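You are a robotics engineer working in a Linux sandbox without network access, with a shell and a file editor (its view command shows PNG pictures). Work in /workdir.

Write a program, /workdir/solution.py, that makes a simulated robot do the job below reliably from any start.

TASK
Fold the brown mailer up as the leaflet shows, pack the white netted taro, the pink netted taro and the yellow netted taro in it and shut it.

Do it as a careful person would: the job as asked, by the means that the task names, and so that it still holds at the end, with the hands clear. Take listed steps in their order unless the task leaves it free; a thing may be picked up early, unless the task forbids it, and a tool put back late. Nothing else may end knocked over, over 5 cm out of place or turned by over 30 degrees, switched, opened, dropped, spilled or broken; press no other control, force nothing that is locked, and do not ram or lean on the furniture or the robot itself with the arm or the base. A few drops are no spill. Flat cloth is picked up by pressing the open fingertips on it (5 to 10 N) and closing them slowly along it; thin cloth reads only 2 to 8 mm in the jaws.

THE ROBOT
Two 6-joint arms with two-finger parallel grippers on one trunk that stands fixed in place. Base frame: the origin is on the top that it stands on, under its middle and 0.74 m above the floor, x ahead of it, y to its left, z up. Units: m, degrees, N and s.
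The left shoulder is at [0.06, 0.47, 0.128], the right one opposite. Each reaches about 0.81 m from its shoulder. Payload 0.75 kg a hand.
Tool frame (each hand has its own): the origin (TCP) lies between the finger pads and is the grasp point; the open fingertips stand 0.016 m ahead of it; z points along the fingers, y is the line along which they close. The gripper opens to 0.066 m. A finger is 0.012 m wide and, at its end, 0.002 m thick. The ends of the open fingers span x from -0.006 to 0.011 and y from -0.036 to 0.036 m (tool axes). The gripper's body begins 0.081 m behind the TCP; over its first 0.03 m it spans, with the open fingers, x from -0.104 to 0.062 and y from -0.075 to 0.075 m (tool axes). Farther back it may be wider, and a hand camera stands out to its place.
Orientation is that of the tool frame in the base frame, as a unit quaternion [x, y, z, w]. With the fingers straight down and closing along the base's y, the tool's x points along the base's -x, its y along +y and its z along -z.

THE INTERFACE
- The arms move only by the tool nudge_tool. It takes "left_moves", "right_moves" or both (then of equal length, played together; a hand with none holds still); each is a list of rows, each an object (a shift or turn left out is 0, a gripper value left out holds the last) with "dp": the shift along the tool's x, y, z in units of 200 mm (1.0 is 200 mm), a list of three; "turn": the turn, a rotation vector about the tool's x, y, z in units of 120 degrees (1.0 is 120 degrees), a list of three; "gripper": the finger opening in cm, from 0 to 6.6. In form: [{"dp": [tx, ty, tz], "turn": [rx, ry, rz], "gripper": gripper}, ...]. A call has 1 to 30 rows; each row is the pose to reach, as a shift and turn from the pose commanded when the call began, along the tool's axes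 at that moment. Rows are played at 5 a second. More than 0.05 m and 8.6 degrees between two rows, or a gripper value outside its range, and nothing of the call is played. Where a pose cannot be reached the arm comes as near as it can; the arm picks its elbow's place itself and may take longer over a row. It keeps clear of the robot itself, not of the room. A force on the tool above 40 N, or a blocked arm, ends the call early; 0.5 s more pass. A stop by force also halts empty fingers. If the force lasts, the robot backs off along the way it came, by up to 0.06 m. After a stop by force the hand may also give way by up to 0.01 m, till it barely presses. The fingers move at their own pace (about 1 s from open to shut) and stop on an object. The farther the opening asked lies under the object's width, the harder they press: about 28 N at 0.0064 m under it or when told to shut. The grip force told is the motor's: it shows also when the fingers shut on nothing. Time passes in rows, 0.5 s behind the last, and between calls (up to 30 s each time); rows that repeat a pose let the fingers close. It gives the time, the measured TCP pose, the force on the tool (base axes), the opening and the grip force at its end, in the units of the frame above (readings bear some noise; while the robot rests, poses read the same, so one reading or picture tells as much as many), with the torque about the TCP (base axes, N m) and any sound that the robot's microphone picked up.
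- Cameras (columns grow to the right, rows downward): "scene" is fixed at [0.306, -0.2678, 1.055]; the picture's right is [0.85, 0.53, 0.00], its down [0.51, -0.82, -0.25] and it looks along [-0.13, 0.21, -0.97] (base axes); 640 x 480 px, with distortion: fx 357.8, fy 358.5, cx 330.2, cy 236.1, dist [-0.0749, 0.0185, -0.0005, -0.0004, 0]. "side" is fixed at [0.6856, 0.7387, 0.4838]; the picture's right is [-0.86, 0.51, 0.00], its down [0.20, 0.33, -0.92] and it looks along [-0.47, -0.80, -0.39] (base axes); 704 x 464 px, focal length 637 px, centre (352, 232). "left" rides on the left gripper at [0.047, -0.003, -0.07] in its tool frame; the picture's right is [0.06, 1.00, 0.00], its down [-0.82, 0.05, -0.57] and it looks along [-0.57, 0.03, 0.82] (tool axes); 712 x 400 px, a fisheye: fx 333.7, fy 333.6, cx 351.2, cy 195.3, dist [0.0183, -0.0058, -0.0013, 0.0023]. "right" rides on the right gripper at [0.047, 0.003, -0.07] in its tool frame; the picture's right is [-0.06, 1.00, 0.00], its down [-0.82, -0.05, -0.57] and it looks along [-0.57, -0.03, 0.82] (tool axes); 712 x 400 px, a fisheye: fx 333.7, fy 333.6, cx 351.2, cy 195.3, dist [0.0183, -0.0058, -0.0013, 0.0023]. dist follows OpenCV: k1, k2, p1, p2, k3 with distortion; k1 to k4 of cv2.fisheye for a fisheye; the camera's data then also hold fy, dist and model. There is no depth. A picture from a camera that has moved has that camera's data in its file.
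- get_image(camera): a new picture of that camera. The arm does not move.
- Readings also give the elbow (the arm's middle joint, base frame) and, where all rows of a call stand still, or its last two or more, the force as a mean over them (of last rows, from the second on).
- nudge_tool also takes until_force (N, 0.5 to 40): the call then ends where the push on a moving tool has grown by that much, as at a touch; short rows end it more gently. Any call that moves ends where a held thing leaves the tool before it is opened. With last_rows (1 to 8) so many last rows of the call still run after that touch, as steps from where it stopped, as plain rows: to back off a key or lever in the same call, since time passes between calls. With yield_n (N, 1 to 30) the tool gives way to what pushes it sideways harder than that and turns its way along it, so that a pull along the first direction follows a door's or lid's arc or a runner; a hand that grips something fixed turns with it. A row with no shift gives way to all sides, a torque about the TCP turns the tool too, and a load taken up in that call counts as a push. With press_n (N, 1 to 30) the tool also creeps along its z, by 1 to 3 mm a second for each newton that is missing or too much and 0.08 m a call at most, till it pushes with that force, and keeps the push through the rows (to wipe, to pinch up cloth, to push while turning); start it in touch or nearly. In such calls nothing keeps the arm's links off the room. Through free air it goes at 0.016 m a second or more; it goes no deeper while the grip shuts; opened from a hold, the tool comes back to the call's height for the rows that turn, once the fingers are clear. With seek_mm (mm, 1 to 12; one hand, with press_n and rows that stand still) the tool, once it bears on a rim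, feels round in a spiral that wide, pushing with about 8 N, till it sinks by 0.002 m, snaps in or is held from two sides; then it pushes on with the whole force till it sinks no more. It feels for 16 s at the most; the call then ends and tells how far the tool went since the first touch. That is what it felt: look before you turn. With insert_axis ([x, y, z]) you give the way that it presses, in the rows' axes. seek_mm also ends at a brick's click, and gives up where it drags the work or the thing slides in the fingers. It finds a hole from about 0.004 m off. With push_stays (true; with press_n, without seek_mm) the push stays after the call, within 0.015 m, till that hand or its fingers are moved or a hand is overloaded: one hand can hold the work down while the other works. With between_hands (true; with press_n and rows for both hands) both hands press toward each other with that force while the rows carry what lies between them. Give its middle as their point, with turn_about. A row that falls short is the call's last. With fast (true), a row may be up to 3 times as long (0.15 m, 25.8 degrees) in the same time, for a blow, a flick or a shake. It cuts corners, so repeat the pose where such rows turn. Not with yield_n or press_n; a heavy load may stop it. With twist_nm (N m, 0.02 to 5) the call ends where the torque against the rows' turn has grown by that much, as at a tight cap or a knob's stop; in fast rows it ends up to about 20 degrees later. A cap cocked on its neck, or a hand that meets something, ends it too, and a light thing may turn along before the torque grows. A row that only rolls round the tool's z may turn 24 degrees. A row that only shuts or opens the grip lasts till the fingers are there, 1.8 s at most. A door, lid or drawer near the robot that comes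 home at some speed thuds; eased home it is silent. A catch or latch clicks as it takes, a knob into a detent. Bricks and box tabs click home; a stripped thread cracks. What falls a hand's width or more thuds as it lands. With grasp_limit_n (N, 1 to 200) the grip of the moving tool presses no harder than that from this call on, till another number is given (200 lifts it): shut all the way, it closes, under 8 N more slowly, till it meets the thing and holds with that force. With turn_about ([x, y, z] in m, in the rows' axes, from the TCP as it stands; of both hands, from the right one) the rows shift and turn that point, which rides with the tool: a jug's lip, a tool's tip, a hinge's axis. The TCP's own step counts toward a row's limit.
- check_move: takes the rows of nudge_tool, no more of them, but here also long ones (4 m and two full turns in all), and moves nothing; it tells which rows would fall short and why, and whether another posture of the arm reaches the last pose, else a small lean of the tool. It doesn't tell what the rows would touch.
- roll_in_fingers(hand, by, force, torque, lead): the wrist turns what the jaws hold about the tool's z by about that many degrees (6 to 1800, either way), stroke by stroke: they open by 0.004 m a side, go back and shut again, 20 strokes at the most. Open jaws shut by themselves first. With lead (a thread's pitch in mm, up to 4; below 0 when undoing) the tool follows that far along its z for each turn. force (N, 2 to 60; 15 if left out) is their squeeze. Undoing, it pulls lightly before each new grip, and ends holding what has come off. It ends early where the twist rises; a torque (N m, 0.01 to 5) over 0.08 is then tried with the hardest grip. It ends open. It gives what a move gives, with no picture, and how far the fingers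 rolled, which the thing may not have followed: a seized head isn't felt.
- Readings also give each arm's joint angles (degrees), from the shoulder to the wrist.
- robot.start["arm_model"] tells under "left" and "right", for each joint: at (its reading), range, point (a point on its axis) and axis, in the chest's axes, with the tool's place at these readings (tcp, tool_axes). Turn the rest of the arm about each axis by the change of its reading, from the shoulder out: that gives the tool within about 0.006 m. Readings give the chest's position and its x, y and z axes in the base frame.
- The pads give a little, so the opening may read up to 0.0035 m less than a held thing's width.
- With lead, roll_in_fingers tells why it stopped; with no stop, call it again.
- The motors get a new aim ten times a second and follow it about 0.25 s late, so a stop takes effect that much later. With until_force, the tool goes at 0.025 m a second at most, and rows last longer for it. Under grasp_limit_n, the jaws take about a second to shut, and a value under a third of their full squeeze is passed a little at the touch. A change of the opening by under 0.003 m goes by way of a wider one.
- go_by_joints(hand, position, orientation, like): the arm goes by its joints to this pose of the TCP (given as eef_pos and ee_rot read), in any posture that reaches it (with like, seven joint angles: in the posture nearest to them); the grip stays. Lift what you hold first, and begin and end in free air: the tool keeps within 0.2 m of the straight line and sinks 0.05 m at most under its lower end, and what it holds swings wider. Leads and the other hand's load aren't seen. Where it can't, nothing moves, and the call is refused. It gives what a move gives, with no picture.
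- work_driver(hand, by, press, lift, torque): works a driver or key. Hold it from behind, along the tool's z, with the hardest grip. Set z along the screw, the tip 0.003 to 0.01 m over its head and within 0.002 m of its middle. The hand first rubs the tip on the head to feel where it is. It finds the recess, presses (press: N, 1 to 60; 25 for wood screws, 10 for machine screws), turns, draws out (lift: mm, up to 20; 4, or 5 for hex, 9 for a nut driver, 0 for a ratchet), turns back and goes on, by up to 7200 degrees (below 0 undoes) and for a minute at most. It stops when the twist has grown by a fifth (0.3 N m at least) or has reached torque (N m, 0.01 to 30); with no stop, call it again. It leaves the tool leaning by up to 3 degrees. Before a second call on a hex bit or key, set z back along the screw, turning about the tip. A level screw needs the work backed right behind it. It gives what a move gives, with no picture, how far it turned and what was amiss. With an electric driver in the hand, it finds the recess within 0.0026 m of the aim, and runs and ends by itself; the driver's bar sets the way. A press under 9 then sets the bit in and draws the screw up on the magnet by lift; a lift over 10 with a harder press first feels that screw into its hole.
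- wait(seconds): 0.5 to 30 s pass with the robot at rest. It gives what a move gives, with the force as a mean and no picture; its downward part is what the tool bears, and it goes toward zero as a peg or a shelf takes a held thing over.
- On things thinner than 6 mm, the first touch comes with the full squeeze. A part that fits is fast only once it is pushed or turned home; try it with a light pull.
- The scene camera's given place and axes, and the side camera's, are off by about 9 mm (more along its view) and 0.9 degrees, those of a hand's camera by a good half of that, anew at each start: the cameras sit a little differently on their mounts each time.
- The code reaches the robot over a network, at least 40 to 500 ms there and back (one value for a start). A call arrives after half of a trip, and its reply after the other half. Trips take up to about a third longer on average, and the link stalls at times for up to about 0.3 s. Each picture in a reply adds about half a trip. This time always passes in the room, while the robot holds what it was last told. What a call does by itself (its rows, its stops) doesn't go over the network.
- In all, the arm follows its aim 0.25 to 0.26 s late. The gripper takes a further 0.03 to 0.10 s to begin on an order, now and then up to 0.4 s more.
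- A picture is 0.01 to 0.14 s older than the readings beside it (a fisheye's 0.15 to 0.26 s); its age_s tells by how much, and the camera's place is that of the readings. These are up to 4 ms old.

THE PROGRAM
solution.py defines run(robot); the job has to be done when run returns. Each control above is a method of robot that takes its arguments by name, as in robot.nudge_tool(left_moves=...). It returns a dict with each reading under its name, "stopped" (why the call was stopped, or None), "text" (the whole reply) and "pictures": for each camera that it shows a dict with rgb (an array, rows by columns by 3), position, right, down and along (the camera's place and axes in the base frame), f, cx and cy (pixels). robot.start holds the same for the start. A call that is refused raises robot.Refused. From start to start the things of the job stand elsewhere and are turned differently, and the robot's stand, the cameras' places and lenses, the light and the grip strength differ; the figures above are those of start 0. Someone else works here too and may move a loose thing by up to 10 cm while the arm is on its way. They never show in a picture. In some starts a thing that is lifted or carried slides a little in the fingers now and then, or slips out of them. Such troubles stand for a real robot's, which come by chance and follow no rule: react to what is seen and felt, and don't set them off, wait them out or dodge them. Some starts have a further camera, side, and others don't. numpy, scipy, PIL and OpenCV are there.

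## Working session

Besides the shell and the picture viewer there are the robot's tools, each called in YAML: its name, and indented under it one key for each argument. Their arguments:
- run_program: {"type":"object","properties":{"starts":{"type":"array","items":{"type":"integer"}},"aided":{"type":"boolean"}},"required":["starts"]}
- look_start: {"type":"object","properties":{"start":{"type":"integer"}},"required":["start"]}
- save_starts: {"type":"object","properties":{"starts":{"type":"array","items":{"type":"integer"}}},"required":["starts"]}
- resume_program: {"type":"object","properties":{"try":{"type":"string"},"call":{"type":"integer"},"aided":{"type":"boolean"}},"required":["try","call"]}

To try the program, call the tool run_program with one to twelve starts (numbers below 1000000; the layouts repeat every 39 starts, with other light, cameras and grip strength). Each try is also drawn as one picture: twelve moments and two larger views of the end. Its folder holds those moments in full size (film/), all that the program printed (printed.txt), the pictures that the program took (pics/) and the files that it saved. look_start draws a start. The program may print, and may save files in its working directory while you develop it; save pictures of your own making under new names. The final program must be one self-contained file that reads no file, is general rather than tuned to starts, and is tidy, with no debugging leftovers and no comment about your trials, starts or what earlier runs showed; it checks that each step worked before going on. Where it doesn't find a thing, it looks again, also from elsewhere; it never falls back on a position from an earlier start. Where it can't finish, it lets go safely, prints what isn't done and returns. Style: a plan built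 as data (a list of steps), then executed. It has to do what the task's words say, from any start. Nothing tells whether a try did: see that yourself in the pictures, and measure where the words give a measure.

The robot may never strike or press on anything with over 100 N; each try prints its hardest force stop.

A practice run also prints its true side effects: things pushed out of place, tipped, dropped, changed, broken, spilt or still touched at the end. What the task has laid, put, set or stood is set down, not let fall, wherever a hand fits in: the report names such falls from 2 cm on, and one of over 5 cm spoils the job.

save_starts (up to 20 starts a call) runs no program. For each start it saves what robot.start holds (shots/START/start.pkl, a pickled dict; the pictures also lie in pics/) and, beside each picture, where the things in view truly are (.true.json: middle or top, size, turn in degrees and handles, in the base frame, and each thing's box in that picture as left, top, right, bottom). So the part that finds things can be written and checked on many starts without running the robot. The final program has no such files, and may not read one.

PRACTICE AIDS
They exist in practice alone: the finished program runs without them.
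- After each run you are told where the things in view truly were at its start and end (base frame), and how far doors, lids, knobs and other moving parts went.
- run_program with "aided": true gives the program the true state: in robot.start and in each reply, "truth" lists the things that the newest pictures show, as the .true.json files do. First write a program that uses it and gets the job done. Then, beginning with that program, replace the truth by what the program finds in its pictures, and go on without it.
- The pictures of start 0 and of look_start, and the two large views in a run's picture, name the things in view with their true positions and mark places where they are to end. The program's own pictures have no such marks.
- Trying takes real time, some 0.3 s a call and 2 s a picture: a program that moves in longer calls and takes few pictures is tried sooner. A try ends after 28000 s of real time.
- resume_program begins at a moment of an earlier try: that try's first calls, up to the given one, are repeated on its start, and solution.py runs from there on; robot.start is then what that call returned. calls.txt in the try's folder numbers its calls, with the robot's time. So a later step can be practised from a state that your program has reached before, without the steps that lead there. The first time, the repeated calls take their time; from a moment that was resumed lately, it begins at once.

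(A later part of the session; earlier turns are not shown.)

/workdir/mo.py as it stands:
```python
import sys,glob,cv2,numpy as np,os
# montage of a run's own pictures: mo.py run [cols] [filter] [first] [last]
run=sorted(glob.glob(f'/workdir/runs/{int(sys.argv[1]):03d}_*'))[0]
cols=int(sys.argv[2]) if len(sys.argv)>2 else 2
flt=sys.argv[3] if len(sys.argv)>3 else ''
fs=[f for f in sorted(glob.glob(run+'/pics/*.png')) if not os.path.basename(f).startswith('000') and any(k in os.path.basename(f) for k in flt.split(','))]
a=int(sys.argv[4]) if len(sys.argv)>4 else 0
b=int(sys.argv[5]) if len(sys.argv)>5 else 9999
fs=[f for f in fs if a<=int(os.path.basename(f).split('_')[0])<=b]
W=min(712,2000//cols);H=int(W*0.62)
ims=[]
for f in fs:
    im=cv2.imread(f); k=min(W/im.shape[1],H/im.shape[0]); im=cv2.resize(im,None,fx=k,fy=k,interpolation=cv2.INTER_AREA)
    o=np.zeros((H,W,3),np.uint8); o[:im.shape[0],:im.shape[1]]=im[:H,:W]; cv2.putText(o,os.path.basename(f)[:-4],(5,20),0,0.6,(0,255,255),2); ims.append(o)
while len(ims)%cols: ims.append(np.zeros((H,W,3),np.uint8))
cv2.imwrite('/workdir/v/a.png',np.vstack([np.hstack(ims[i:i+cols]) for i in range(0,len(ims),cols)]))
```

run_program:
  starts: [6]
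  aided: true

```text
start 6: the program ran to its end; ended at 78 s after 61 calls; force stops 0; side effects: taro box is still touched; picture: runs/007_start6/film.png
truly, at the start (base frame, m): brown mailer middle [0.242, -0.009, 0.002], turned 87.0 degrees; white netted taro middle [0.17, -0.352, 0.017], turned 163.0 degrees; brown mailer inside top [0.238, -0.009, 0.003], turned 87.0 degrees; pink netted taro middle [0.031, -0.23, 0.017], turned 146.0 degrees; yellow netted taro middle [0.046, 0.275, 0.018], turned 176.0 degrees; brown mailer front wall middle [0.329, -0.014, 0.002], turned to 0.0 degrees (shut 90.0, open 0.0); brown mailer left front ear middle [0.321, -0.134, 0.002], turned to -0.0 degrees (shut 90.0, open 0.0); brown mailer right front ear middle [0.335, 0.105, 0.002], turned to -0.0 degrees (shut 90.0, open 0.0); brown mailer back wall middle [0.154, -0.004, 0.002], turned to -0.0 degrees (shut 90.0, open 0.0); brown mailer left outer wall middle [0.234, -0.139, 0.002], turned to -0.0 degrees (shut 90.0, open 0.0); brown mailer right outer wall middle [0.249, 0.12, 0.002], turned to -0.0 degrees (shut 90.0, open 0.0); brown mailer left wall top middle [0.232, -0.174, 0.002], turned to 0.0 degrees (shut 90.0, open 0.0); brown mailer right wall top middle [0.251, 0.155, 0.002], turned to 0.0 degrees (shut 90.0, open 0.0); brown mailer left back ear middle [0.148, -0.124, 0.002], turned to 0.0 degrees (shut 90.0, open 0.0); brown mailer right back ear middle [0.162, 0.115, 0.002], turned to 0.0 degrees (shut 90.0, open 0.0); brown mailer left inner wall middle [0.23, -0.208, 0.002], turned to 0.0 degrees (shut 90.0, open 0.0)
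truly, at the end (base frame, m): brown mailer middle [0.241, -0.01, 0.002], turned 87.0 degrees; white netted taro middle [0.17, -0.352, 0.017], turned 163.0 degrees; brown mailer inside top [0.237, -0.01, 0.003], turned 87.0 degrees; pink netted taro middle [0.031, -0.23, 0.017], turned 146.0 degrees; yellow netted taro middle [0.046, 0.275, 0.018], turned 176.0 degrees; brown mailer left inner wall middle [0.229, -0.209, 0.003], turned to 1.2 degrees (shut 90.0, open 0.0); brown mailer right outer wall middle [0.249, 0.12, 0.002], turned to 0.0 degrees (shut 90.0, open 0.0); brown mailer left wall top middle [0.231, -0.175, 0.002], turned to 1.0 degrees (shut 90.0, open 0.0); brown mailer front wall middle [0.329, -0.015, 0.002], turned to -0.0 degrees (shut 90.0, open 0.0); brown mailer right front ear middle [0.335, 0.104, 0.002], turned to 0.0 degrees (shut 90.0, open 0.0); brown mailer back wall middle [0.153, -0.005, 0.002], turned to 0.0 degrees (shut 90.0, open 0.0); brown mailer right wall top middle [0.251, 0.155, 0.002], turned to -0.0 degrees (shut 90.0, open 0.0); brown mailer right back ear middle [0.162, 0.115, 0.002], turned to 0.0 degrees (shut 90.0, open 0.0); brown mailer left outer wall middle [0.233, -0.14, 0.002], turned to 0.1 degrees (shut 90.0, open 0.0); brown mailer right inner wall middle [0.253, 0.189, 0.002], turned to -0.0 degrees (shut 90.0, open 0.0); brown mailer left back ear middle [0.148, -0.125, 0.002], turned to 0.0 degrees (shut 90.0, open 0.0)
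truly, parts that move: brown mailer front wall turns from 90 (shut) to 0 (open) degrees: 0 at the start, 0 to 0 on the way, -0 at the end; brown mailer left front ear turns from 90 (shut) to 0 (open) degrees: -0 at the start, -0 to -0 on the way, -0 at the end; brown mailer right front ear turns from 90 (shut) to 0 (open) degrees: -0 at the start, -0 to -0 on the way, 0 at the end; brown mailer back wall turns from 90 (shut) to 0 (open) degrees: -0 at the start, -0 to -0 on the way, 0 at the end; brown mailer left outer wall turns from 90 (shut) to 0 (open) degrees: -0 at the start, -0 to 4.2 on the way, 0.1 at the end; brown mailer right outer wall turns from 90 (shut) to 0 (open) degrees: -0 at the start, -0 to -0 on the way, 0 at the end; brown mailer left wall top turns from 90 (shut) to 0 (open) degrees: 0 at the start, 0 to 1.8 on the way, 1 at the end; brown mailer right wall top turns from 90 (shut) to 0 (open) degrees: 0 at the start, 0 to 0 on the way, -0 at the end
tip [-221.5    0.3   31.7] err [ 1.5  0.3 -1.2] F [ 3.6 -2.9 -0.7] g 66.1
[tilt55] t=58.1 box[0.241, -0.01, 0.002] 87.0 t0 Li=1.2 Lt=1.1 
      r tip [-237.6    0.8   11. ] err [-1.6  0.8 -1. ] F [-0.3  0.7  0.2] g 66.1
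[z7] t=59.4 box[0.241, -0.01, 0.002] 87.0 t0 Li=1.2 Lt=1.1 
      r tip [-236.8    0.     7.5] err [-0.8  0.   0.5] F [0.1 0.7 2.2] g 66.1
[z4] t=60.7 box[0.241, -0.01, 0.002] 87.0 t0 Li=1.2 Lt=1.1 
      r tip [-236.5   -0.5    5.2] err [-0.5 -0.5  1.3] F [-0.3  0.   2.7] g 66.1
[z2] t=62.0 box[0.241, -0.01, 0.002] 87.0 t0 Li=1.2 Lt=1.1 
      r tip [-2.364e+02 -1.000e-01  2.700e+00] err [-0.4 -0.1  0.7] F [-0.3  0.4  3.1] g 66.1
[z0] t=63.2 box[0.241, -0.01, 0.002] 87.0 t0 Li=1.2 Lt=1.1 
      r tip [-236.1   -0.6    2.1] err [-0.1 -0.6  2.1] F [-2.2  0.4  5.1] g 66.0
[z-2] t=64.5 box[0.241, -0.01, 0.002] 87.0 t0 Li=1.2 Lt=1.1 
      r tip [-235.5   -0.7    2.2] err [ 0.3 -0.7  3.9] F [-7.1  2.4 11.6] g 65.2
[u-232] t=66.0 box[0.241, -0.01, 0.002] 87.0 t0 Li=1.2 Lt=1.1 
      r tip [-234.9   -0.9    2.4] err [-3.1 -0.9  0.1] F [-8.4  0.7  5.4] g 65.3
[u-228] t=67.2 box[0.241, -0.01, 0.002] 87.0 t0 Li=1.2 Lt=1.1 
      r tip [-231.9   -0.5    2.3] err [-3.9 -0.5  0.3] F [-8.6  2.   4.7] g 66.0
[u-224] t=68.5 box[0.241, -0.01, 0.002] 87.0 t0 Li=1.2 Lt=1.1 Lo=0.5 
      r tip [-226.8    1.4    2.2] err [-2.7  1.4  0.2] F [-6.7  2.6  3.5] g 66.1
[u-220] t=69.8 box[0.241, -0.01, 0.002] 87.0 t0 Li=1.2 Lt=1.1 Lo=1.6 
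      r tip [-223.4    1.7    2.3] err [-3.4  1.7  0.3] F [-4.8  2.9  2.8] g 66.1
[z4] t=71.4 box[0.241, -0.01, 0.002] 87.0 t0 Li=1.2 Lt=1.1 Lo=1.6 
      r tip [-223.3    1.7    2.2] err [-3.3  1.7 -1.7] F [-2.5  2.  -0.6] g 66.1
[z6] t=72.7 box[0.241, -0.01, 0.002] 87.0 t0 Li=1.2 Lt=1.1 Lo=1.5 
      r tip [-223.5    2.1    2.2] err [-3.5  2.1 -3.8] F [-1.5  0.1 -4.2] g 66.1
[z8] t=74.0 box[0.241, -0.01, 0.002] 87.0 t0 Li=1.2 Lt=1.1 Lo=2.2 
      r tip [-223.7    2.3    3.9] err [-3.7  2.3 -4.1] F [-1.5 -0.1 -4.7] g 66.1
[z10] t=75.2 box[0.241, -0.01, 0.002] 87.0 t0 Li=1.2 Lt=1.4 Lo=3.4 
      r tip [-223.2    2.3    6.9] err [-3.2  2.3 -3.1] F [-1.6 -0.5 -5. ] g 66.1
[z14] t=76.5 box[0.241, -0.01, 0.002] 87.0 t0 Li=1.5 Lt=1.8 Lo=4.1 
      r tip [-223.3    4.5    9.5] err [-3.3  4.5 -4.4] F [-1.5  0.8 -5. ] g 66.1
[off] t=78.0 box[0.241, -0.01, 0.002] 87.0 t0 Li=1.2 Lt=1.0 
      l tip [58.  -4.6  3.4] err [-2.6 -4.4 12.4] F [ 2.3 -0.1 11.1] g 65.8
      r tip [-230.     2.1   40.2] err [ 1.1  2.1 -0.8] F [ 2.4 -2.8 -2.6] g 66.1
```

```bash
cd /workdir; paste -d' ' - - < <(grep -v "  l tip" runs/007*/printed.txt) | sed 's/  */ /g'; python3 mo.py 7
```

```text
[hold] t=6.2 box[0.242, -0.009, 0.002] 87.0 t0 r tip [-247.4 -98.7 239.1] err [-0.2 -0.3 0.1] F [-0.9 0.5 -0.6] g 65.8
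[tilt10] t=10.1 box[0.242, -0.009, 0.002] 87.0 t0 r tip [-236. -0.9 12.2] err [-0.1 -0.9 0.2] F [-1.6 -0.6 1.9] g 65.8
[z7] t=11.4 box[0.242, -0.009, 0.002] 87.0 t0 r tip [-234.7 -1.8 8.4] err [ 1.2 -1.8 1.4] F [ 0.9 -0.8 2.8] g 65.8
[z4] t=12.6 box[0.242, -0.009, 0.002] 87.0 t0 r tip [-234.5 -1.4 5.2] err [ 1.4 -1.4 1.2] F [ 0.9 -0.8 2.9] g 65.8
[z2] t=13.9 box[0.242, -0.009, 0.002] 87.0 t0 r tip [-234.4 -1.4 3.2] err [ 1.5 -1.4 1.2] F [ 0.4 -1.1 2.5] g 65.8
[z0] t=15.2 box[0.242, -0.009, 0.002] 87.0 t0 r tip [-233.9 -1.7 1.3] err [ 2. -1.7 1.3] F [ 0.7 -0.9 2.6] g 65.8
[z-2] t=16.4 box[0.242, -0.01, 0.002] 87.0 t0 r tip [-233.7 -1.8 0.5] err [ 2.2 -1.8 2.5] F [-0.8 -0.3 8.7] g 65.8
[u-232] t=17.9 box[0.242, -0.01, 0.002] 87.0 t0 r tip [-233.6 -1.6 0.6] err [-1.8 -1.6 -1.5] F [-3.7 0.9 1.7] g 65.7
[u-228] t=19.2 box[0.242, -0.01, 0.002] 87.0 t0 r tip [-2.341e+02 1.000e-01 5.000e-01] err [-6.2 0.1 -1.5] F [-8.7 2.8 6.3] g 65.8
[u-224] t=20.4 box[0.242, -0.01, 0.002] 87.0 t0 r tip [-232.3 -0.3 0.5] err [-8.4 -0.3 -1.5] F [-10.8 3.3 7.8] g 65.8
[u-220] t=21.7 box[0.242, -0.01, 0.002] 87.0 t0 r tip [-2.291e+02 -2.000e-01 5.000e-01] err [-9.2 -0.2 -1.5] F [-11.4 2.9 7.9] g 65.8
[z4] t=23.2 box[0.242, -0.01, 0.002] 87.0 t0 r tip [-2.29e+02 -1.00e-01 5.00e-01] err [-9.1 -0.1 -3.5] F [-10.5 2.3 2.5] g 65.8
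[z6] t=24.5 box[0.242, -0.01, 0.002] 87.0 t0 r tip [-2.29e+02 -1.00e-01 7.00e-01] err [-9.1 -0.1 -5.4] F [-9.3 1.4 -0.4] g 65.8
[z8] t=25.8 box[0.242, -0.01, 0.002] 87.0 t0 Lo=0.3 r tip [-229. -0. 1.1] err [-9.1 -0. -6.9] F [-6.1 -0.6 -2.5] g 65.8
[z10] t=27.0 box[0.241, -0.01, 0.002] 87.0 t0 Lo=0.6 r tip [-229. 0.3 2. ] err [-9.1 0.3 -8. ] F [-3.9 -1.4 -4. ] g 65.8
[z14] t=28.3 box[0.241, -0.01, 0.002] 87.0 t0 Lt=0.4 Lo=1.8 r tip [-228.8 0.7 5.3] err [-8.9 0.7 -8.7] F [-3.5 -1.8 -3.9] g 65.8
[off] t=29.8 box[0.241, -0.01, 0.002] 87.0 t0 Li=0.7 Lt=0.9 Lo=0.4 r tip [-215.2 0.8 16.1] err [ 2.3 0.8 -3.7] F [ 4.5 -2.3 -1.1] g 65.8
[tilt35] t=34.2 box[0.241, -0.01, 0.002] 87.0 t0 Li=0.7 Lt=0.9 Lo=0.4 r tip [-2.364e+02 2.000e-01 1.070e+01] err [-0.5 0.2 -1.3] F [ 4.1 -2.6 -1.7] g 65.8
[z7] t=35.5 box[0.241, -0.01, 0.002] 87.0 t0 Li=0.7 Lt=0.9 Lo=0.4 r tip [-235.4 -0.5 8.8] err [ 0.5 -0.5 1.8] F [ 1.4 -0.3 2.9] g 65.8
[z4] t=36.8 box[0.241, -0.01, 0.002] 87.0 t0 Li=0.7 Lt=0.9 Lo=0.4 r tip [-235.5 -0.5 6.1] err [ 0.5 -0.5 2.1] F [ 1.2 -0.4 2.8] g 65.8
[z2] t=38.0 box[0.241, -0.01, 0.002] 87.0 t0 Li=0.7 Lt=0.9 Lo=0.4 r tip [-235.5 -0.4 3.7] err [ 0.4 -0.4 1.6] F [ 0.5 -0.5 3. ] g 65.8
[z0] t=39.3 box[0.241, -0.01, 0.002] 87.0 t0 Li=0.7 Lt=0.9 Lo=0.4 r tip [-235.3 -0.4 2.2] err [ 0.6 -0.4 2.2] F [0.8 0. 2.9] g 65.8
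[z-2] t=40.6 box[0.241, -0.01, 0.002] 87.0 t0 Li=0.7 Lt=0.9 Lo=0.4 r tip [-2.351e+02 -2.000e-01 1.400e+00] err [ 0.8 -0.2 3.3] F [-3. 1.9 9.9] g 65.7
[u-232] t=42.0 box[0.241, -0.01, 0.002] 87.0 t0 Li=0.7 Lt=0.9 Lo=0.4 r tip [-2.353e+02 -2.000e-01 1.300e+00] err [-3.4 -0.2 -0.8] F [-1.6 -0.4 2.7] g 65.6
[u-228] t=43.3 box[0.241, -0.01, 0.002] 87.0 t0 Li=0.7 Lt=0.9 Lo=0.4 r tip [-235.3 -0.3 1.2] err [-7.2 -0.3 -0.8] F [-13.7 4.9 12.2] g 66.1
[u-224] t=44.6 box[0.241, -0.01, 0.002] 87.0 t0 Li=0.7 Lt=0.9 Lo=0.4 r tip [-233.3 -1. 1.5] err [-9.2 -1. -0.5] F [-19.3 6.8 17.2] g 66.1
[u-220] t=45.8 box[0.241, -0.01, 0.002] 87.0 t0 Li=0.7 Lt=0.9 Lo=0.4 r tip [-229.8 -1.8 1.4] err [-9.8 -1.8 -0.6] F [-18.8 6.2 16.6] g 66.1
[z4] t=47.4 box[0.241, -0.01, 0.002] 87.0 t0 Li=0.7 Lt=0.9 Lo=0.4 r tip [-228.3 -1.3 1.4] err [-8.2 -1.3 -2.5] F [-7.5 2.9 2.8] g 66.1
[z6] t=48.6 box[0.241, -0.01, 0.002] 87.0 t0 Li=0.7 Lt=0.9 Lo=0.8 r tip [-227.7 -0.8 1.7] err [-7.7 -0.8 -4.3] F [-4.6 1.7 -1.6] g 66.1
[z8] t=49.9 box[0.241, -0.01, 0.002] 87.0 t0 Li=0.7 Lt=0.9 Lo=0.9 r tip [-227.8 0.7 1.6] err [-7.8 0.7 -6.4] F [-0.9 -0.1 -4.4] g 66.1
[z10] t=51.2 box[0.241, -0.01, 0.002] 87.0 t0 Li=0.7 Lt=0.9 Lo=1.4 r tip [-227.9 1. 3.5] err [-7.9 1. -6.5] F [-1.5 -0. -4.2] g 66.1
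[z14] t=52.4 box[0.241, -0.01, 0.002] 87.0 t0 Li=1.0 Lt=1.2 Lo=3.1 r tip [-227.9 1.4 8.1] err [-7.9 1.4 -5.8] F [-1.1 -0.1 -4.6] g 66.1
[off] t=54.0 box[0.241, -0.01, 0.002] 87.0 t0 Li=1.2 Lt=1.1 r tip [-221.5 0.3 31.7] err [ 1.5 0.3 -1.2] F [ 3.6 -2.9 -0.7] g 66.1
[tilt55] t=58.1 box[0.241, -0.01, 0.002] 87.0 t0 Li=1.2 Lt=1.1 r tip [-237.6 0.8 11. ] err [-1.6 0.8 -1. ] F [-0.3 0.7 0.2] g 66.1
[z7] t=59.4 box[0.241, -0.01, 0.002] 87.0 t0 Li=1.2 Lt=1.1 r tip [-236.8 0. 7.5] err [-0.8 0. 0.5] F [0.1 0.7 2.2] g 66.1
[z4] t=60.7 box[0.241, -0.01, 0.002] 87.0 t0 Li=1.2 Lt=1.1 r tip [-236.5 -0.5 5.2] err [-0.5 -0.5 1.3] F [-0.3 0. 2.7] g 66.1
[z2] t=62.0 box[0.241, -0.01, 0.002] 87.0 t0 Li=1.2 Lt=1.1 r tip [-2.364e+02 -1.000e-01 2.700e+00] err [-0.4 -0.1 0.7] F [-0.3 0.4 3.1] g 66.1
[z0] t=63.2 box[0.241, -0.01, 0.002] 87.0 t0 Li=1.2 Lt=1.1 r tip [-236.1 -0.6 2.1] err [-0.1 -0.6 2.1] F [-2.2 0.4 5.1] g 66.0
[z-2] t=64.5 box[0.241, -0.01, 0.002] 87.0 t0 Li=1.2 Lt=1.1 r tip [-235.5 -0.7 2.2] err [ 0.3 -0.7 3.9] F [-7.1 2.4 11.6] g 65.2
[u-232] t=66.0 box[0.241, -0.01, 0.002] 87.0 t0 Li=1.2 Lt=1.1 r tip [-234.9 -0.9 2.4] err [-3.1 -0.9 0.1] F [-8.4 0.7 5.4] g 65.3
[u-228] t=67.2 box[0.241, -0.01, 0.002] 87.0 t0 Li=1.2 Lt=1.1 r tip [-231.9 -0.5 2.3] err [-3.9 -0.5 0.3] F [-8.6 2. 4.7] g 66.0
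[u-224] t=68.5 box[0.241, -0.01, 0.002] 87.0 t0 Li=1.2 Lt=1.1 Lo=0.5 r tip [-226.8 1.4 2.2] err [-2.7 1.4 0.2] F [-6.7 2.6 3.5] g 66.1
[u-220] t=69.8 box[0.241, -0.01, 0.002] 87.0 t0 Li=1.2 Lt=1.1 Lo=1.6 r tip [-223.4 1.7 2.3] err [-3.4 1.7 0.3] F [-4.8 2.9 2.8] g 66.1
[z4] t=71.4 box[0.241, -0.01, 0.002] 87.0 t0 Li=1.2 Lt=1.1 Lo=1.6 r tip [-223.3 1.7 2.2] err [-3.3 1.7 -1.7] F [-2.5 2. -0.6] g 66.1
[z6] t=72.7 box[0.241, -0.01, 0.002] 87.0 t0 Li=1.2 Lt=1.1 Lo=1.5 r tip [-223.5 2.1 2.2] err [-3.5 2.1 -3.8] F [-1.5 0.1 -4.2] g 66.1
[z8] t=74.0 box[0.241, -0.01, 0.002] 87.0 t0 Li=1.2 Lt=1.1 Lo=2.2 r tip [-223.7 2.3 3.9] err [-3.7 2.3 -4.1] F [-1.5 -0.1 -4.7] g 66.1
[z10] t=75.2 box[0.241, -0.01, 0.002] 87.0 t0 Li=1.2 Lt=1.4 Lo=3.4 r tip [-223.2 2.3 6.9] err [-3.2 2.3 -3.1] F [-1.6 -0.5 -5. ] g 66.1
[z14] t=76.5 box[0.241, -0.01, 0.002] 87.0 t0 Li=1.5 Lt=1.8 Lo=4.1 r tip [-223.3 4.5 9.5] err [-3.3 4.5 -4.4] F [-1.5 0.8 -5. ] g 66.1
[off] t=78.0 box[0.241, -0.01, 0.002] 87.0 t0 Li=1.2 Lt=1.0 r tip [-230. 2.1 40.2] err [ 1.1 2.1 -0.8] F [ 2.4 -2.8 -2.6] g 66.1
```

```bash
cd /workdir && ls && cat lib1.py && cat dev.py && cat mo.py
```

```text
cal1.py
dev.py
f.txt
fing.py
fing2.py
fit0.pkl
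fit0.py
geo0.py
kin0.py
lib0.py
lib1.py
mo.py
mos.py
pics
runs
shots
solution.py
start0
v
import numpy as np, cv2, pickle, time
from scipy.spatial.transform import Rotation
HANDS=('left','right'); SIDE={'left':1,'right':-1}
def sd(a): return np.sin(np.radians(a))
def cd(a): return np.cos(np.radians(a))
def rx(a): c,s=np.cos(a),np.sin(a); return np.array([[1,0,0],[0,c,-s],[0,s,c]])
def ry(a): c,s=np.cos(a),np.sin(a); return np.array([[c,0,s],[0,1,0],[-s,0,c]])
def rz(a): c,s=np.cos(a),np.sin(a); return np.array([[c,-s,0],[s,c,0],[0,0,1]])
def spin(v): return cv2.Rodrigues(np.asarray(v,float).reshape(3,1))[0]
def rotvec(R): return Rotation.from_matrix(R).as_rotvec()
def pose(R=np.eye(3),p=(0,0,0)):
    T=np.eye(4);T[:3,:3]=R;T[:3,3]=p;return T
def inv(T): return pose(T[:3,:3].T,-T[:3,:3].T@T[:3,3])
def app(T,P): return np.asarray(P,float)@T[:3,:3].T+T[:3,3]
def axes(z,x):
    z=np.array(z,float);z/=np.linalg.norm(z);x=np.array(x,float);x-=z*(x@z);x/=np.linalg.norm(x)
    return np.stack([x,np.cross(z,x),z],1)
TOOL=np.array([[0,0,1],[0,1,0],[-1,0,0.]])
UP=np.array([59.55,0,300]);FORE=300.;HAND=199.7
LIM=np.radians([[-175,175],[-104,70],[2-90,178-90],[-175,175],[-105,126],[-175,175]])
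def shoulder(h): return np.array([60,470*SIDE[h],128.])
def fk(h,q,full=False):
    R=rz(q[0])@ry(q[1]);e=shoulder(h)+R@UP;R=R@ry(q[2]);w=e+R[:,0]*FORE
    R=R@rx(q[3])@ry(q[4])@rx(q[5])@TOOL
    T=pose(R,w+R[:,2]*HAND)
    return (T,e,w) if full else T
def ik(h,T,near=None):
    w=T[:3,3]-T[:3,2]*HAND-shoulder(h);a=np.arctan2(w[1],w[0]);r=np.hypot(w[0],w[1]);d=np.linalg.norm(w);L=np.linalg.norm(UP)
    if d>L+FORE-1: return None
    el=np.arctan2(w[2],r);b=np.arctan2(UP[2],UP[0])-el-np.arccos((L*L+d*d-FORE*FORE)/(2*L*d))
    c=-el+np.arccos((FORE*FORE+d*d-L*L)/(2*FORE*d))
    M=(rz(a)@ry(c)).T@T[:3,:3]@TOOL.T
    p=np.arccos(np.clip(M[0,0],-1,1));q4=np.arctan2(M[1,0],-M[2,0]);q6=np.arctan2(M[0,1],M[0,2])
    S=[np.array([a,b,c-b,q4,p,q6]),np.array([a,b,c-b,q4-np.pi*np.sign(q4),-p,q6-np.pi*np.sign(q6)])]
    if near is None: return S[0]
    for s in S: s[3::2]+=2*np.pi*np.round((near[3::2]-s[3::2])/(2*np.pi))
    return min(S,key=lambda s:np.abs(s-near).sum())
def joints(h,rep):
    q=np.radians(np.array(rep[h+'_joint angles'])[[0,1,3,4,5,6]]);q[2]-=np.pi/2
    if h=='left': q[[0,3,5]]*=-1
    return q
class Arms:
    def __init__(s,robot,dq=None,state=None):
        s.r=robot;s.last=robot.start
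        s.dq=dq or {h:np.zeros(6) for h in HANDS}
        s.sync()
        s.g={h:min(66,s.last[h+'_opening']*1e3) for h in HANDS}
        if state: s.__dict__.update(state)
    def state(s): return {k:getattr(s,k) for k in ('dq','cmd','aim','g','q','trim')}
    def read(s,h):
        T=fk(h,joints(h,s.last));T[:3,3]=np.array(s.last[h+'_eef_pos'])*1e3;return T
    def true(s,h):
        q=joints(h,s.last);T=fk(h,q+s.dq[h]);T[:3,3]+=s.read(h)[:3,3]-fk(h,q)[:3,3];return T
    def sync(s):
        s.cmd={h:s.read(h) for h in HANDS};s.aim={h:s.true(h) for h in HANDS};s.q={h:joints(h,s.last)+s.dq[h] for h in HANDS};s.trim={h:np.zeros(6) for h in HANDS}
    def force(s,h): return np.array(s.last.get(h+'_mean force',s.last[h+'_ft_force']))
    def path(s,h,way,step,ang):
        out=[];T,g=s.aim[h],s.g[h]
        for W,gg in way:
            gg=g if gg is None else gg;rv=rotvec(T[:3,:3].T@W[:3,:3]);d=W[:3,3]-T[:3,3]
            n=max(1,int(np.ceil(max(np.linalg.norm(d)/step,np.degrees(np.linalg.norm(rv))/ang))))
            out+=[(pose(T[:3,:3]@spin(rv*i/n),T[:3,3]+d*i/n),g+(gg-g)*i/n if n>3 else gg) for i in range(1,n+1)]
            T,g=W,gg
        return out
    def go(s,step=35,ang=7,hold=0,**kw):
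        tr={h:s.path(h,kw.pop(h),step,ang) for h in HANDS if h in kw}
        n=max(len(t) for t in tr.values())+hold
        for h in tr:
            tr[h]+=[tr[h][-1]]*(n-len(tr[h]));q=s.q[h];o=[]
            for T,g in tr[h]:
                q=ik(h,T,q)
                if q is None: raise Exception(f'{h} cannot reach {np.round(T[:3,3])}')
                m=q-s.dq[h]+s.trim[h]
                if (m<LIM[:,0]).any() or (m>LIM[:,1]).any(): raise Exception(f'{h} limit {np.round(np.degrees(m))}')
                o.append((T,g,q,fk(h,m)))
            tr[h]=o
        for i in range(0,n,30):
            a={}
            for h,t in tr.items():
                a[h+'_moves']=[]
                for T,g,q,M in t[i:i+30]:
                    D=inv(s.cmd[h])@M
                    a[h+'_moves'].append({'dp':(D[:3,3]/200).tolist(),'turn':(np.degrees(rotvec(D[:3,:3]))/120).tolist(),'gripper':float(np.clip(g/10,0,6.6))})
            s.last=s.r.nudge_tool(**a,**kw)
            for h,t in tr.items(): s.aim[h],s.g[h],s.q[h],s.cmd[h]=t[i:i+30][-1]
            short=[(k,v) for k,v in s.last.items() if 'out of reach' in k]
            if s.last['stopped'] or short:
                print('STOP',s.last['stopped'],short);s.sync()
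                if short or 'limit' in s.last['stopped']: raise Exception('stopped')
                break
        return s.last
    def settle(s,*hs,n=2,tol=1.0):
        for _ in range(n):
            w={}
            for h in hs:
                if np.linalg.norm(s.true(h)[:3,3]-s.aim[h][:3,3])>tol:
                    s.trim[h]=s.trim[h]+0.8*(s.q[h]-s.dq[h]-joints(h,s.last));w[h]=[(s.aim[h],None)]
            if not w: break
            s.go(hold=1,**w)
SH={'right front ear':'RFe','left front ear':'LFe','right back ear':'RBe','left back ear':'LBe','front wall':'F','back wall':'B','lid':'lid','right outer wall':'Ro','left outer wall':'Lo','right wall top':'Rt','left wall top':'Lt','right inner wall':'Ri','left inner wall':'Li','right lid wing':'Rw','left lid wing':'Lw','tuck flap':'tuck'}
class Box:
    def __init__(s,rep): s.upd(rep)
    def upd(s,rep):
        F={'front wall':(0,-56.5),'back wall':(0,56.5),'left outer wall':(-98.3,0),'right outer wall':(98.3,0)};a=[];b=[]
        for t in rep['truth']:
            if t['name']=='brown mailer': c=complex(*t['centre'][:2])*1e3;y=np.radians(t['yaw']);a.append(0);b.append(c)
            elif t['name'][13:] in F: a.append(complex(*F[t['name'][13:]]));b.append(complex(*t['pivot'][:2])*1e3)
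        a=np.array(a);b=np.array(b);r=((b-b.mean())*np.conj(a-a.mean())).sum()+np.exp(1j*y)*4000;r/=abs(r);c=b.mean()-r*a.mean()
        s.T=pose(rz(np.angle(r)),[c.real,c.imag,0])
    def at(s,tip,z,x,g,fin=0,edge=2.7):
        R=axes(z,x)
        return (s.T@pose(R,np.array(tip,float)-R@[edge,fin*g/2,16]),g)
def lowfin(z,x): return -1 if axes(z,x)[2,1]>0 else 1
def show(tag,A,B,hs=HANDS,fin=0):
    o=[]
    for t in A.last['truth']:
        n=t['name']
        if n=='brown mailer': o.insert(0,f"box{t['centre']} {t['yaw']} t{t['tilt']}")
        elif 'now' in t and abs(t['now'])>0.25: o.append(f"{SH.get(n[13:],n[13:])}={t['now']:.1f}")
    o.sort(key=lambda a:a[:3]!='box')
    print(f"[{tag}] t={A.last['clock']}",' '.join(o),A.last.get('sound',''))
    for h in hs:
        g=A.last[h+'_opening']*1e3;P=[2.7,fin*g/2,16];tip=app(inv(B.T)@A.true(h),P);aim=app(inv(B.T)@A.aim[h],P)
        print('     ',h[0],'tip',np.round(tip,1),'err',np.round(tip-aim,1),'F',np.round(B.T[:3,:3].T@A.force(h),1),'g',round(g,1))
def dq6():
    return {'left':np.radians([-0.59,-0.01,0.19,1.11,-0.77,1.03]),'right':np.radians([1.99,-0.03,0.43,-2.92,-3.15,0])}
import json,numpy as np,pickle,os,cv2
def truth(s):
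    T={}
    for c in ['scene','side','left','right']:
        f=f'/workdir/shots/{s}/pics/000_{c}.true.json'
        if os.path.exists(f):
            for t in json.load(open(f))['things']: T[t['name']]=t
    return T
def start(s): return pickle.load(open(f'/workdir/shots/{s}/start.pkl','rb'))
def project(cam,P):
    P=np.asarray(P,float); d=P-np.asarray(cam['position'])
    x=d@np.asarray(cam['right']); y=d@np.asarray(cam['down']); z=d@np.asarray(cam['along'])
    m=cam.get('model'); fy=cam.get('fy',cam['f'])
    if m=='fisheye':
        r=np.hypot(x,y)+1e-12; th=np.arctan2(r,z); k=cam['dist']; t2=th*th
        td=th*(1+t2*(k[0]+t2*(k[1]+t2*(k[2]+t2*k[3])))); a=td*x/r; b=td*y/r
    else:
        a=x/z;b=y/z
        if m=='radial':
            k1,k2,p1,p2,k3=cam['dist']; r2=a*a+b*b; g=1+r2*(k1+r2*(k2+r2*k3))
            a,b=a*g+2*p1*a*b+p2*(r2+2*a*a), b*g+p1*(r2+2*b*b)+2*p2*a*b
    return np.stack([cam['cx']+cam['f']*a,cam['cy']+fy*b],-1)
def rect(cam,c,yaw,res=0.001,ur=(-.27,.27),vr=(-.16,.33),z=0.003):
    u,v=np.meshgrid(np.arange(ur[0],ur[1],res),np.arange(vr[1],vr[0],-res))
    P=np.stack([c[0]+u*np.cos(yaw)-v*np.sin(yaw),c[1]+u*np.sin(yaw)+v*np.cos(yaw),u*0+z],-1)
    px=project(cam,P).astype(np.float32)
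    return cv2.remap(cam['rgb'],px[...,0],px[...,1],cv2.INTER_CUBIC)
import sys,glob,cv2,numpy as np,os
# montage of a run's own pictures: mo.py run [cols] [filter] [first] [last]
run=sorted(glob.glob(f'/workdir/runs/{int(sys.argv[1]):03d}_*'))[0]
cols=int(sys.argv[2]) if len(sys.argv)>2 else 2
flt=sys.argv[3] if len(sys.argv)>3 else ''
fs=[f for f in sorted(glob.glob(run+'/pics/*.png')) if not os.path.basename(f).startswith('000') and any(k in os.path.basename(f) for k in flt.split(','))]
a=int(sys.argv[4]) if len(sys.argv)>4 else 0
b=int(sys.argv[5]) if len(sys.argv)>5 else 9999
fs=[f for f in fs if a<=int(os.path.basename(f).split('_')[0])<=b]
W=min(712,2000//cols);H=int(W*0.62)
ims=[]
for f in fs:
    im=cv2.imread(f); k=min(W/im.shape[1],H/im.shape[0]); im=cv2.resize(im,None,fx=k,fy=k,interpolation=cv2.INTER_AREA)
    o=np.zeros((H,W,3),np.uint8); o[:im.shape[0],:im.shape[1]]=im[:H,:W]; cv2.putText(o,os.path.basename(f)[:-4],(5,20),0,0.6,(0,255,255),2); ims.append(o)
while len(ims)%cols: ims.append(np.zeros((H,W,3),np.uint8))
cv2.imwrite('/workdir/v/a.png',np.vstack([np.hstack(ims[i:i+cols]) for i in range(0,len(ims),cols)]))
```

```bash
cd /workdir && sed -n '/^def run/,$p' solution.py; ls runs; ls start0/pics; cat shots/6/pics/000_scene.true.json | head -c 5000
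```

```text
def run(robot):
    A=Arms(robot,dq6()); B=Box(robot.start)
    D=[0,0,-1]
    A.go(left=[B.at((60,0,100),D,[1,0,0],66)],hold=2)
    A.go(left=[B.at((60,0,10),D,[1,0,0],66),B.at((60,0,-9),D,[1,0,0],66)],hold=2,step=20);show('hold',A,B)
    for t in (10,35,55):
        zr=[sd(t),0,-cd(t)]; xr=[0,1,0]; f=lowfin(zr,xr); B.upd(A.last)
        P=lambda u,z:B.at((u,0,z),zr,xr,66,f)
        A.go(right=[P(-236,60),P(-236,12)],hold=2,step=30); A.settle('right'); show(f'tilt{t}',A,B,['right'],f)
        for z in (7,4,2,0,-2):
            A.go(right=[P(-236,z)],hold=2); show(f'z{z}',A,B,['right'],f)
        for u in (-232,-228,-224,-220):
            A.go(right=[P(u,2)],hold=2,step=5); show(f'u{u}',A,B,['right'],f)
        robot.get_image(camera='right')
        for z in (4,6,8,10,14):
            A.go(right=[P(-220,z)],hold=2,step=5); show(f'z{z}',A,B,['right'],f)
        robot.get_image(camera='right')
        A.go(right=[P(-250,14)],hold=2); show('off',A,B)
003_start4
004_start4
005_start6
006_start1
006_start33
006_start6
007_start6
000_left.json
000_left.png
000_right.json
000_right.png
000_scene.json
000_scene.png
000_side.json
000_side.png
{"time_s": 0.0, "things": [{"name": "brown mailer", "centre": [0.242, -0.009, 0.002], "size": [0.196, 0.113, 0.003], "yaw": 87.0, "tilt": 0, "foot_top_z": [0.0, 0.003], "box": [328, 215, 393, 289]}, {"name": "white netted taro", "centre": [0.17, -0.352, 0.017], "size": [0.06, 0.04, 0.035], "yaw": 163.0, "tilt": 19, "foot_top_z": [-0.011, 0.045], "box": [244, 298, 261, 316]}, {"name": "brown mailer inside", "top": [0.238, -0.009, 0.003], "size": [0.152, 0.086], "yaw": 87.0}, {"name": "pink netted taro", "centre": [0.031, -0.23, 0.017], "size": [0.061, 0.042, 0.037], "yaw": 146.0, "tilt": 17, "foot_top_z": [-0.01, 0.044], "box":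 [249, 230, 265, 252]}, {"name": "yellow netted taro", "centre": [0.046, 0.275, 0.018], "size": [0.066, 0.044, 0.038], "yaw": 176.0, "tilt": 17, "foot_top_z": [-0.011, 0.047], "box": [391, 127, 410, 147]}, {"name": "brown mailer front wall", "centre": [0.329, -0.014, 0.002], "moves": "turns", "axis": [-0.06, -1.0, 0.0], "pivot": [0.298, -0.013, 0.002], "now": 0.0, "shut_open": [90.0, 0.0], "box": [352, 258, 421, 307]}, {"name": "brown mailer left front ear", "centre": [0.321, -0.134, 0.002], "handles": [[0.316, -0.153, 0.002]], "moves": "turns", "axis": [-1.0, 0.06, 0.0], "pivot": [0.325, -0.109, 0.002], "now": -0.0, "shut_open": [90.0, 0.0], "box": [337, 289, 364, 313]}, {"name": "brown mailer right front ear", "centre": [0.335, 0.105, 0.002], "handles": [[0.332, 0.125, 0.002]], "moves": "turns", "axis": [1.0, -0.06, 0.0], "pivot": [0.336, 0.08, 0.002], "now": -0.0, "shut_open": [90.0, 0.0], "box": [415, 244, 431, 266]}, {"name": "brown mailer back wall", "centre": [0.154, -0.004, 0.002], "moves": "turns", "axis": [0.06, 1.0, 0.0], "pivot": [0.185, -0.006, 0.002], "now": -0.0, "shut_open": [90.0, 0.0], "box": [315, 198, 383, 254]}, {"name": "brown mailer left outer wall", "centre": [0.234, -0.139, 0.002], "moves": "turns", "axis": [-1.0, 0.06, 0.0], "pivot": [0.236, -0.107, 0.002], "now": -0.0, "shut_open": [90.0, 0.0], "box": [308, 255, 351, 302]}, {"name": "brown mailer right outer wall", "centre": [0.249, 0.12, 0.002], "moves": "turns", "axis": [1.0, -0.06, 0.0], "pivot": [0.247, 0.089, 0.002], "now": -0.0, "shut_open": [90.0, 0.0]}, {"name": "brown mailer left wall top", "centre": [0.232, -0.174, 0.002], "moves": "turns", "axis": [-1.0, 0.06, 0.0], "pivot": [0.232, -0.17, 0.002], "now": 0.0, "shut_open": [90.0, 0.0], "box": [307, 269, 331, 302]}, {"name": "brown mailer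 right wall top", "centre": [0.251, 0.155, 0.002], "moves": "turns", "axis": [1.0, -0.06, 0.0], "pivot": [0.251, 0.152, 0.002], "now": 0.0, "shut_open": [90.0, 0.0]}, {"name": "brown mailer left back ear", "centre": [0.148, -0.124, 0.002], "handles": [[0.151, -0.144, 0.002]], "moves": "turns", "axis": [-1.0, 0.06, 0.0], "pivot": [0.147, -0.099, 0.002], "now": 0.0, "shut_open": [90.0, 0.0], "box": [303, 237, 327, 264]}, {"name": "brown mailer right back ear", "centre": [0.162, 0.115, 0.002], "handles": [[0.167, 0.135, 0.002]], "moves": "turns", "axis": [1.0, -0.06, 0.0], "pivot": [0.158, 0.091, 0.002], "now": 0.0, "shut_open": [90.0, 0.0], "box": [370, 192, 393, 215]}, {"name": "brown mailer left inner wall", "centre": [0.23, -0.208, 0.002], "handles": [[0.229, -0.231, 0.002]], "moves": "turns", "axis": [-1.0, 0.06, 0.0], "pivot": [0.232, -0.177, 0.002], "now": 0.0, "shut_open": [90.0, 0.0], "box": [289, 271, 329, 315]}]}
```

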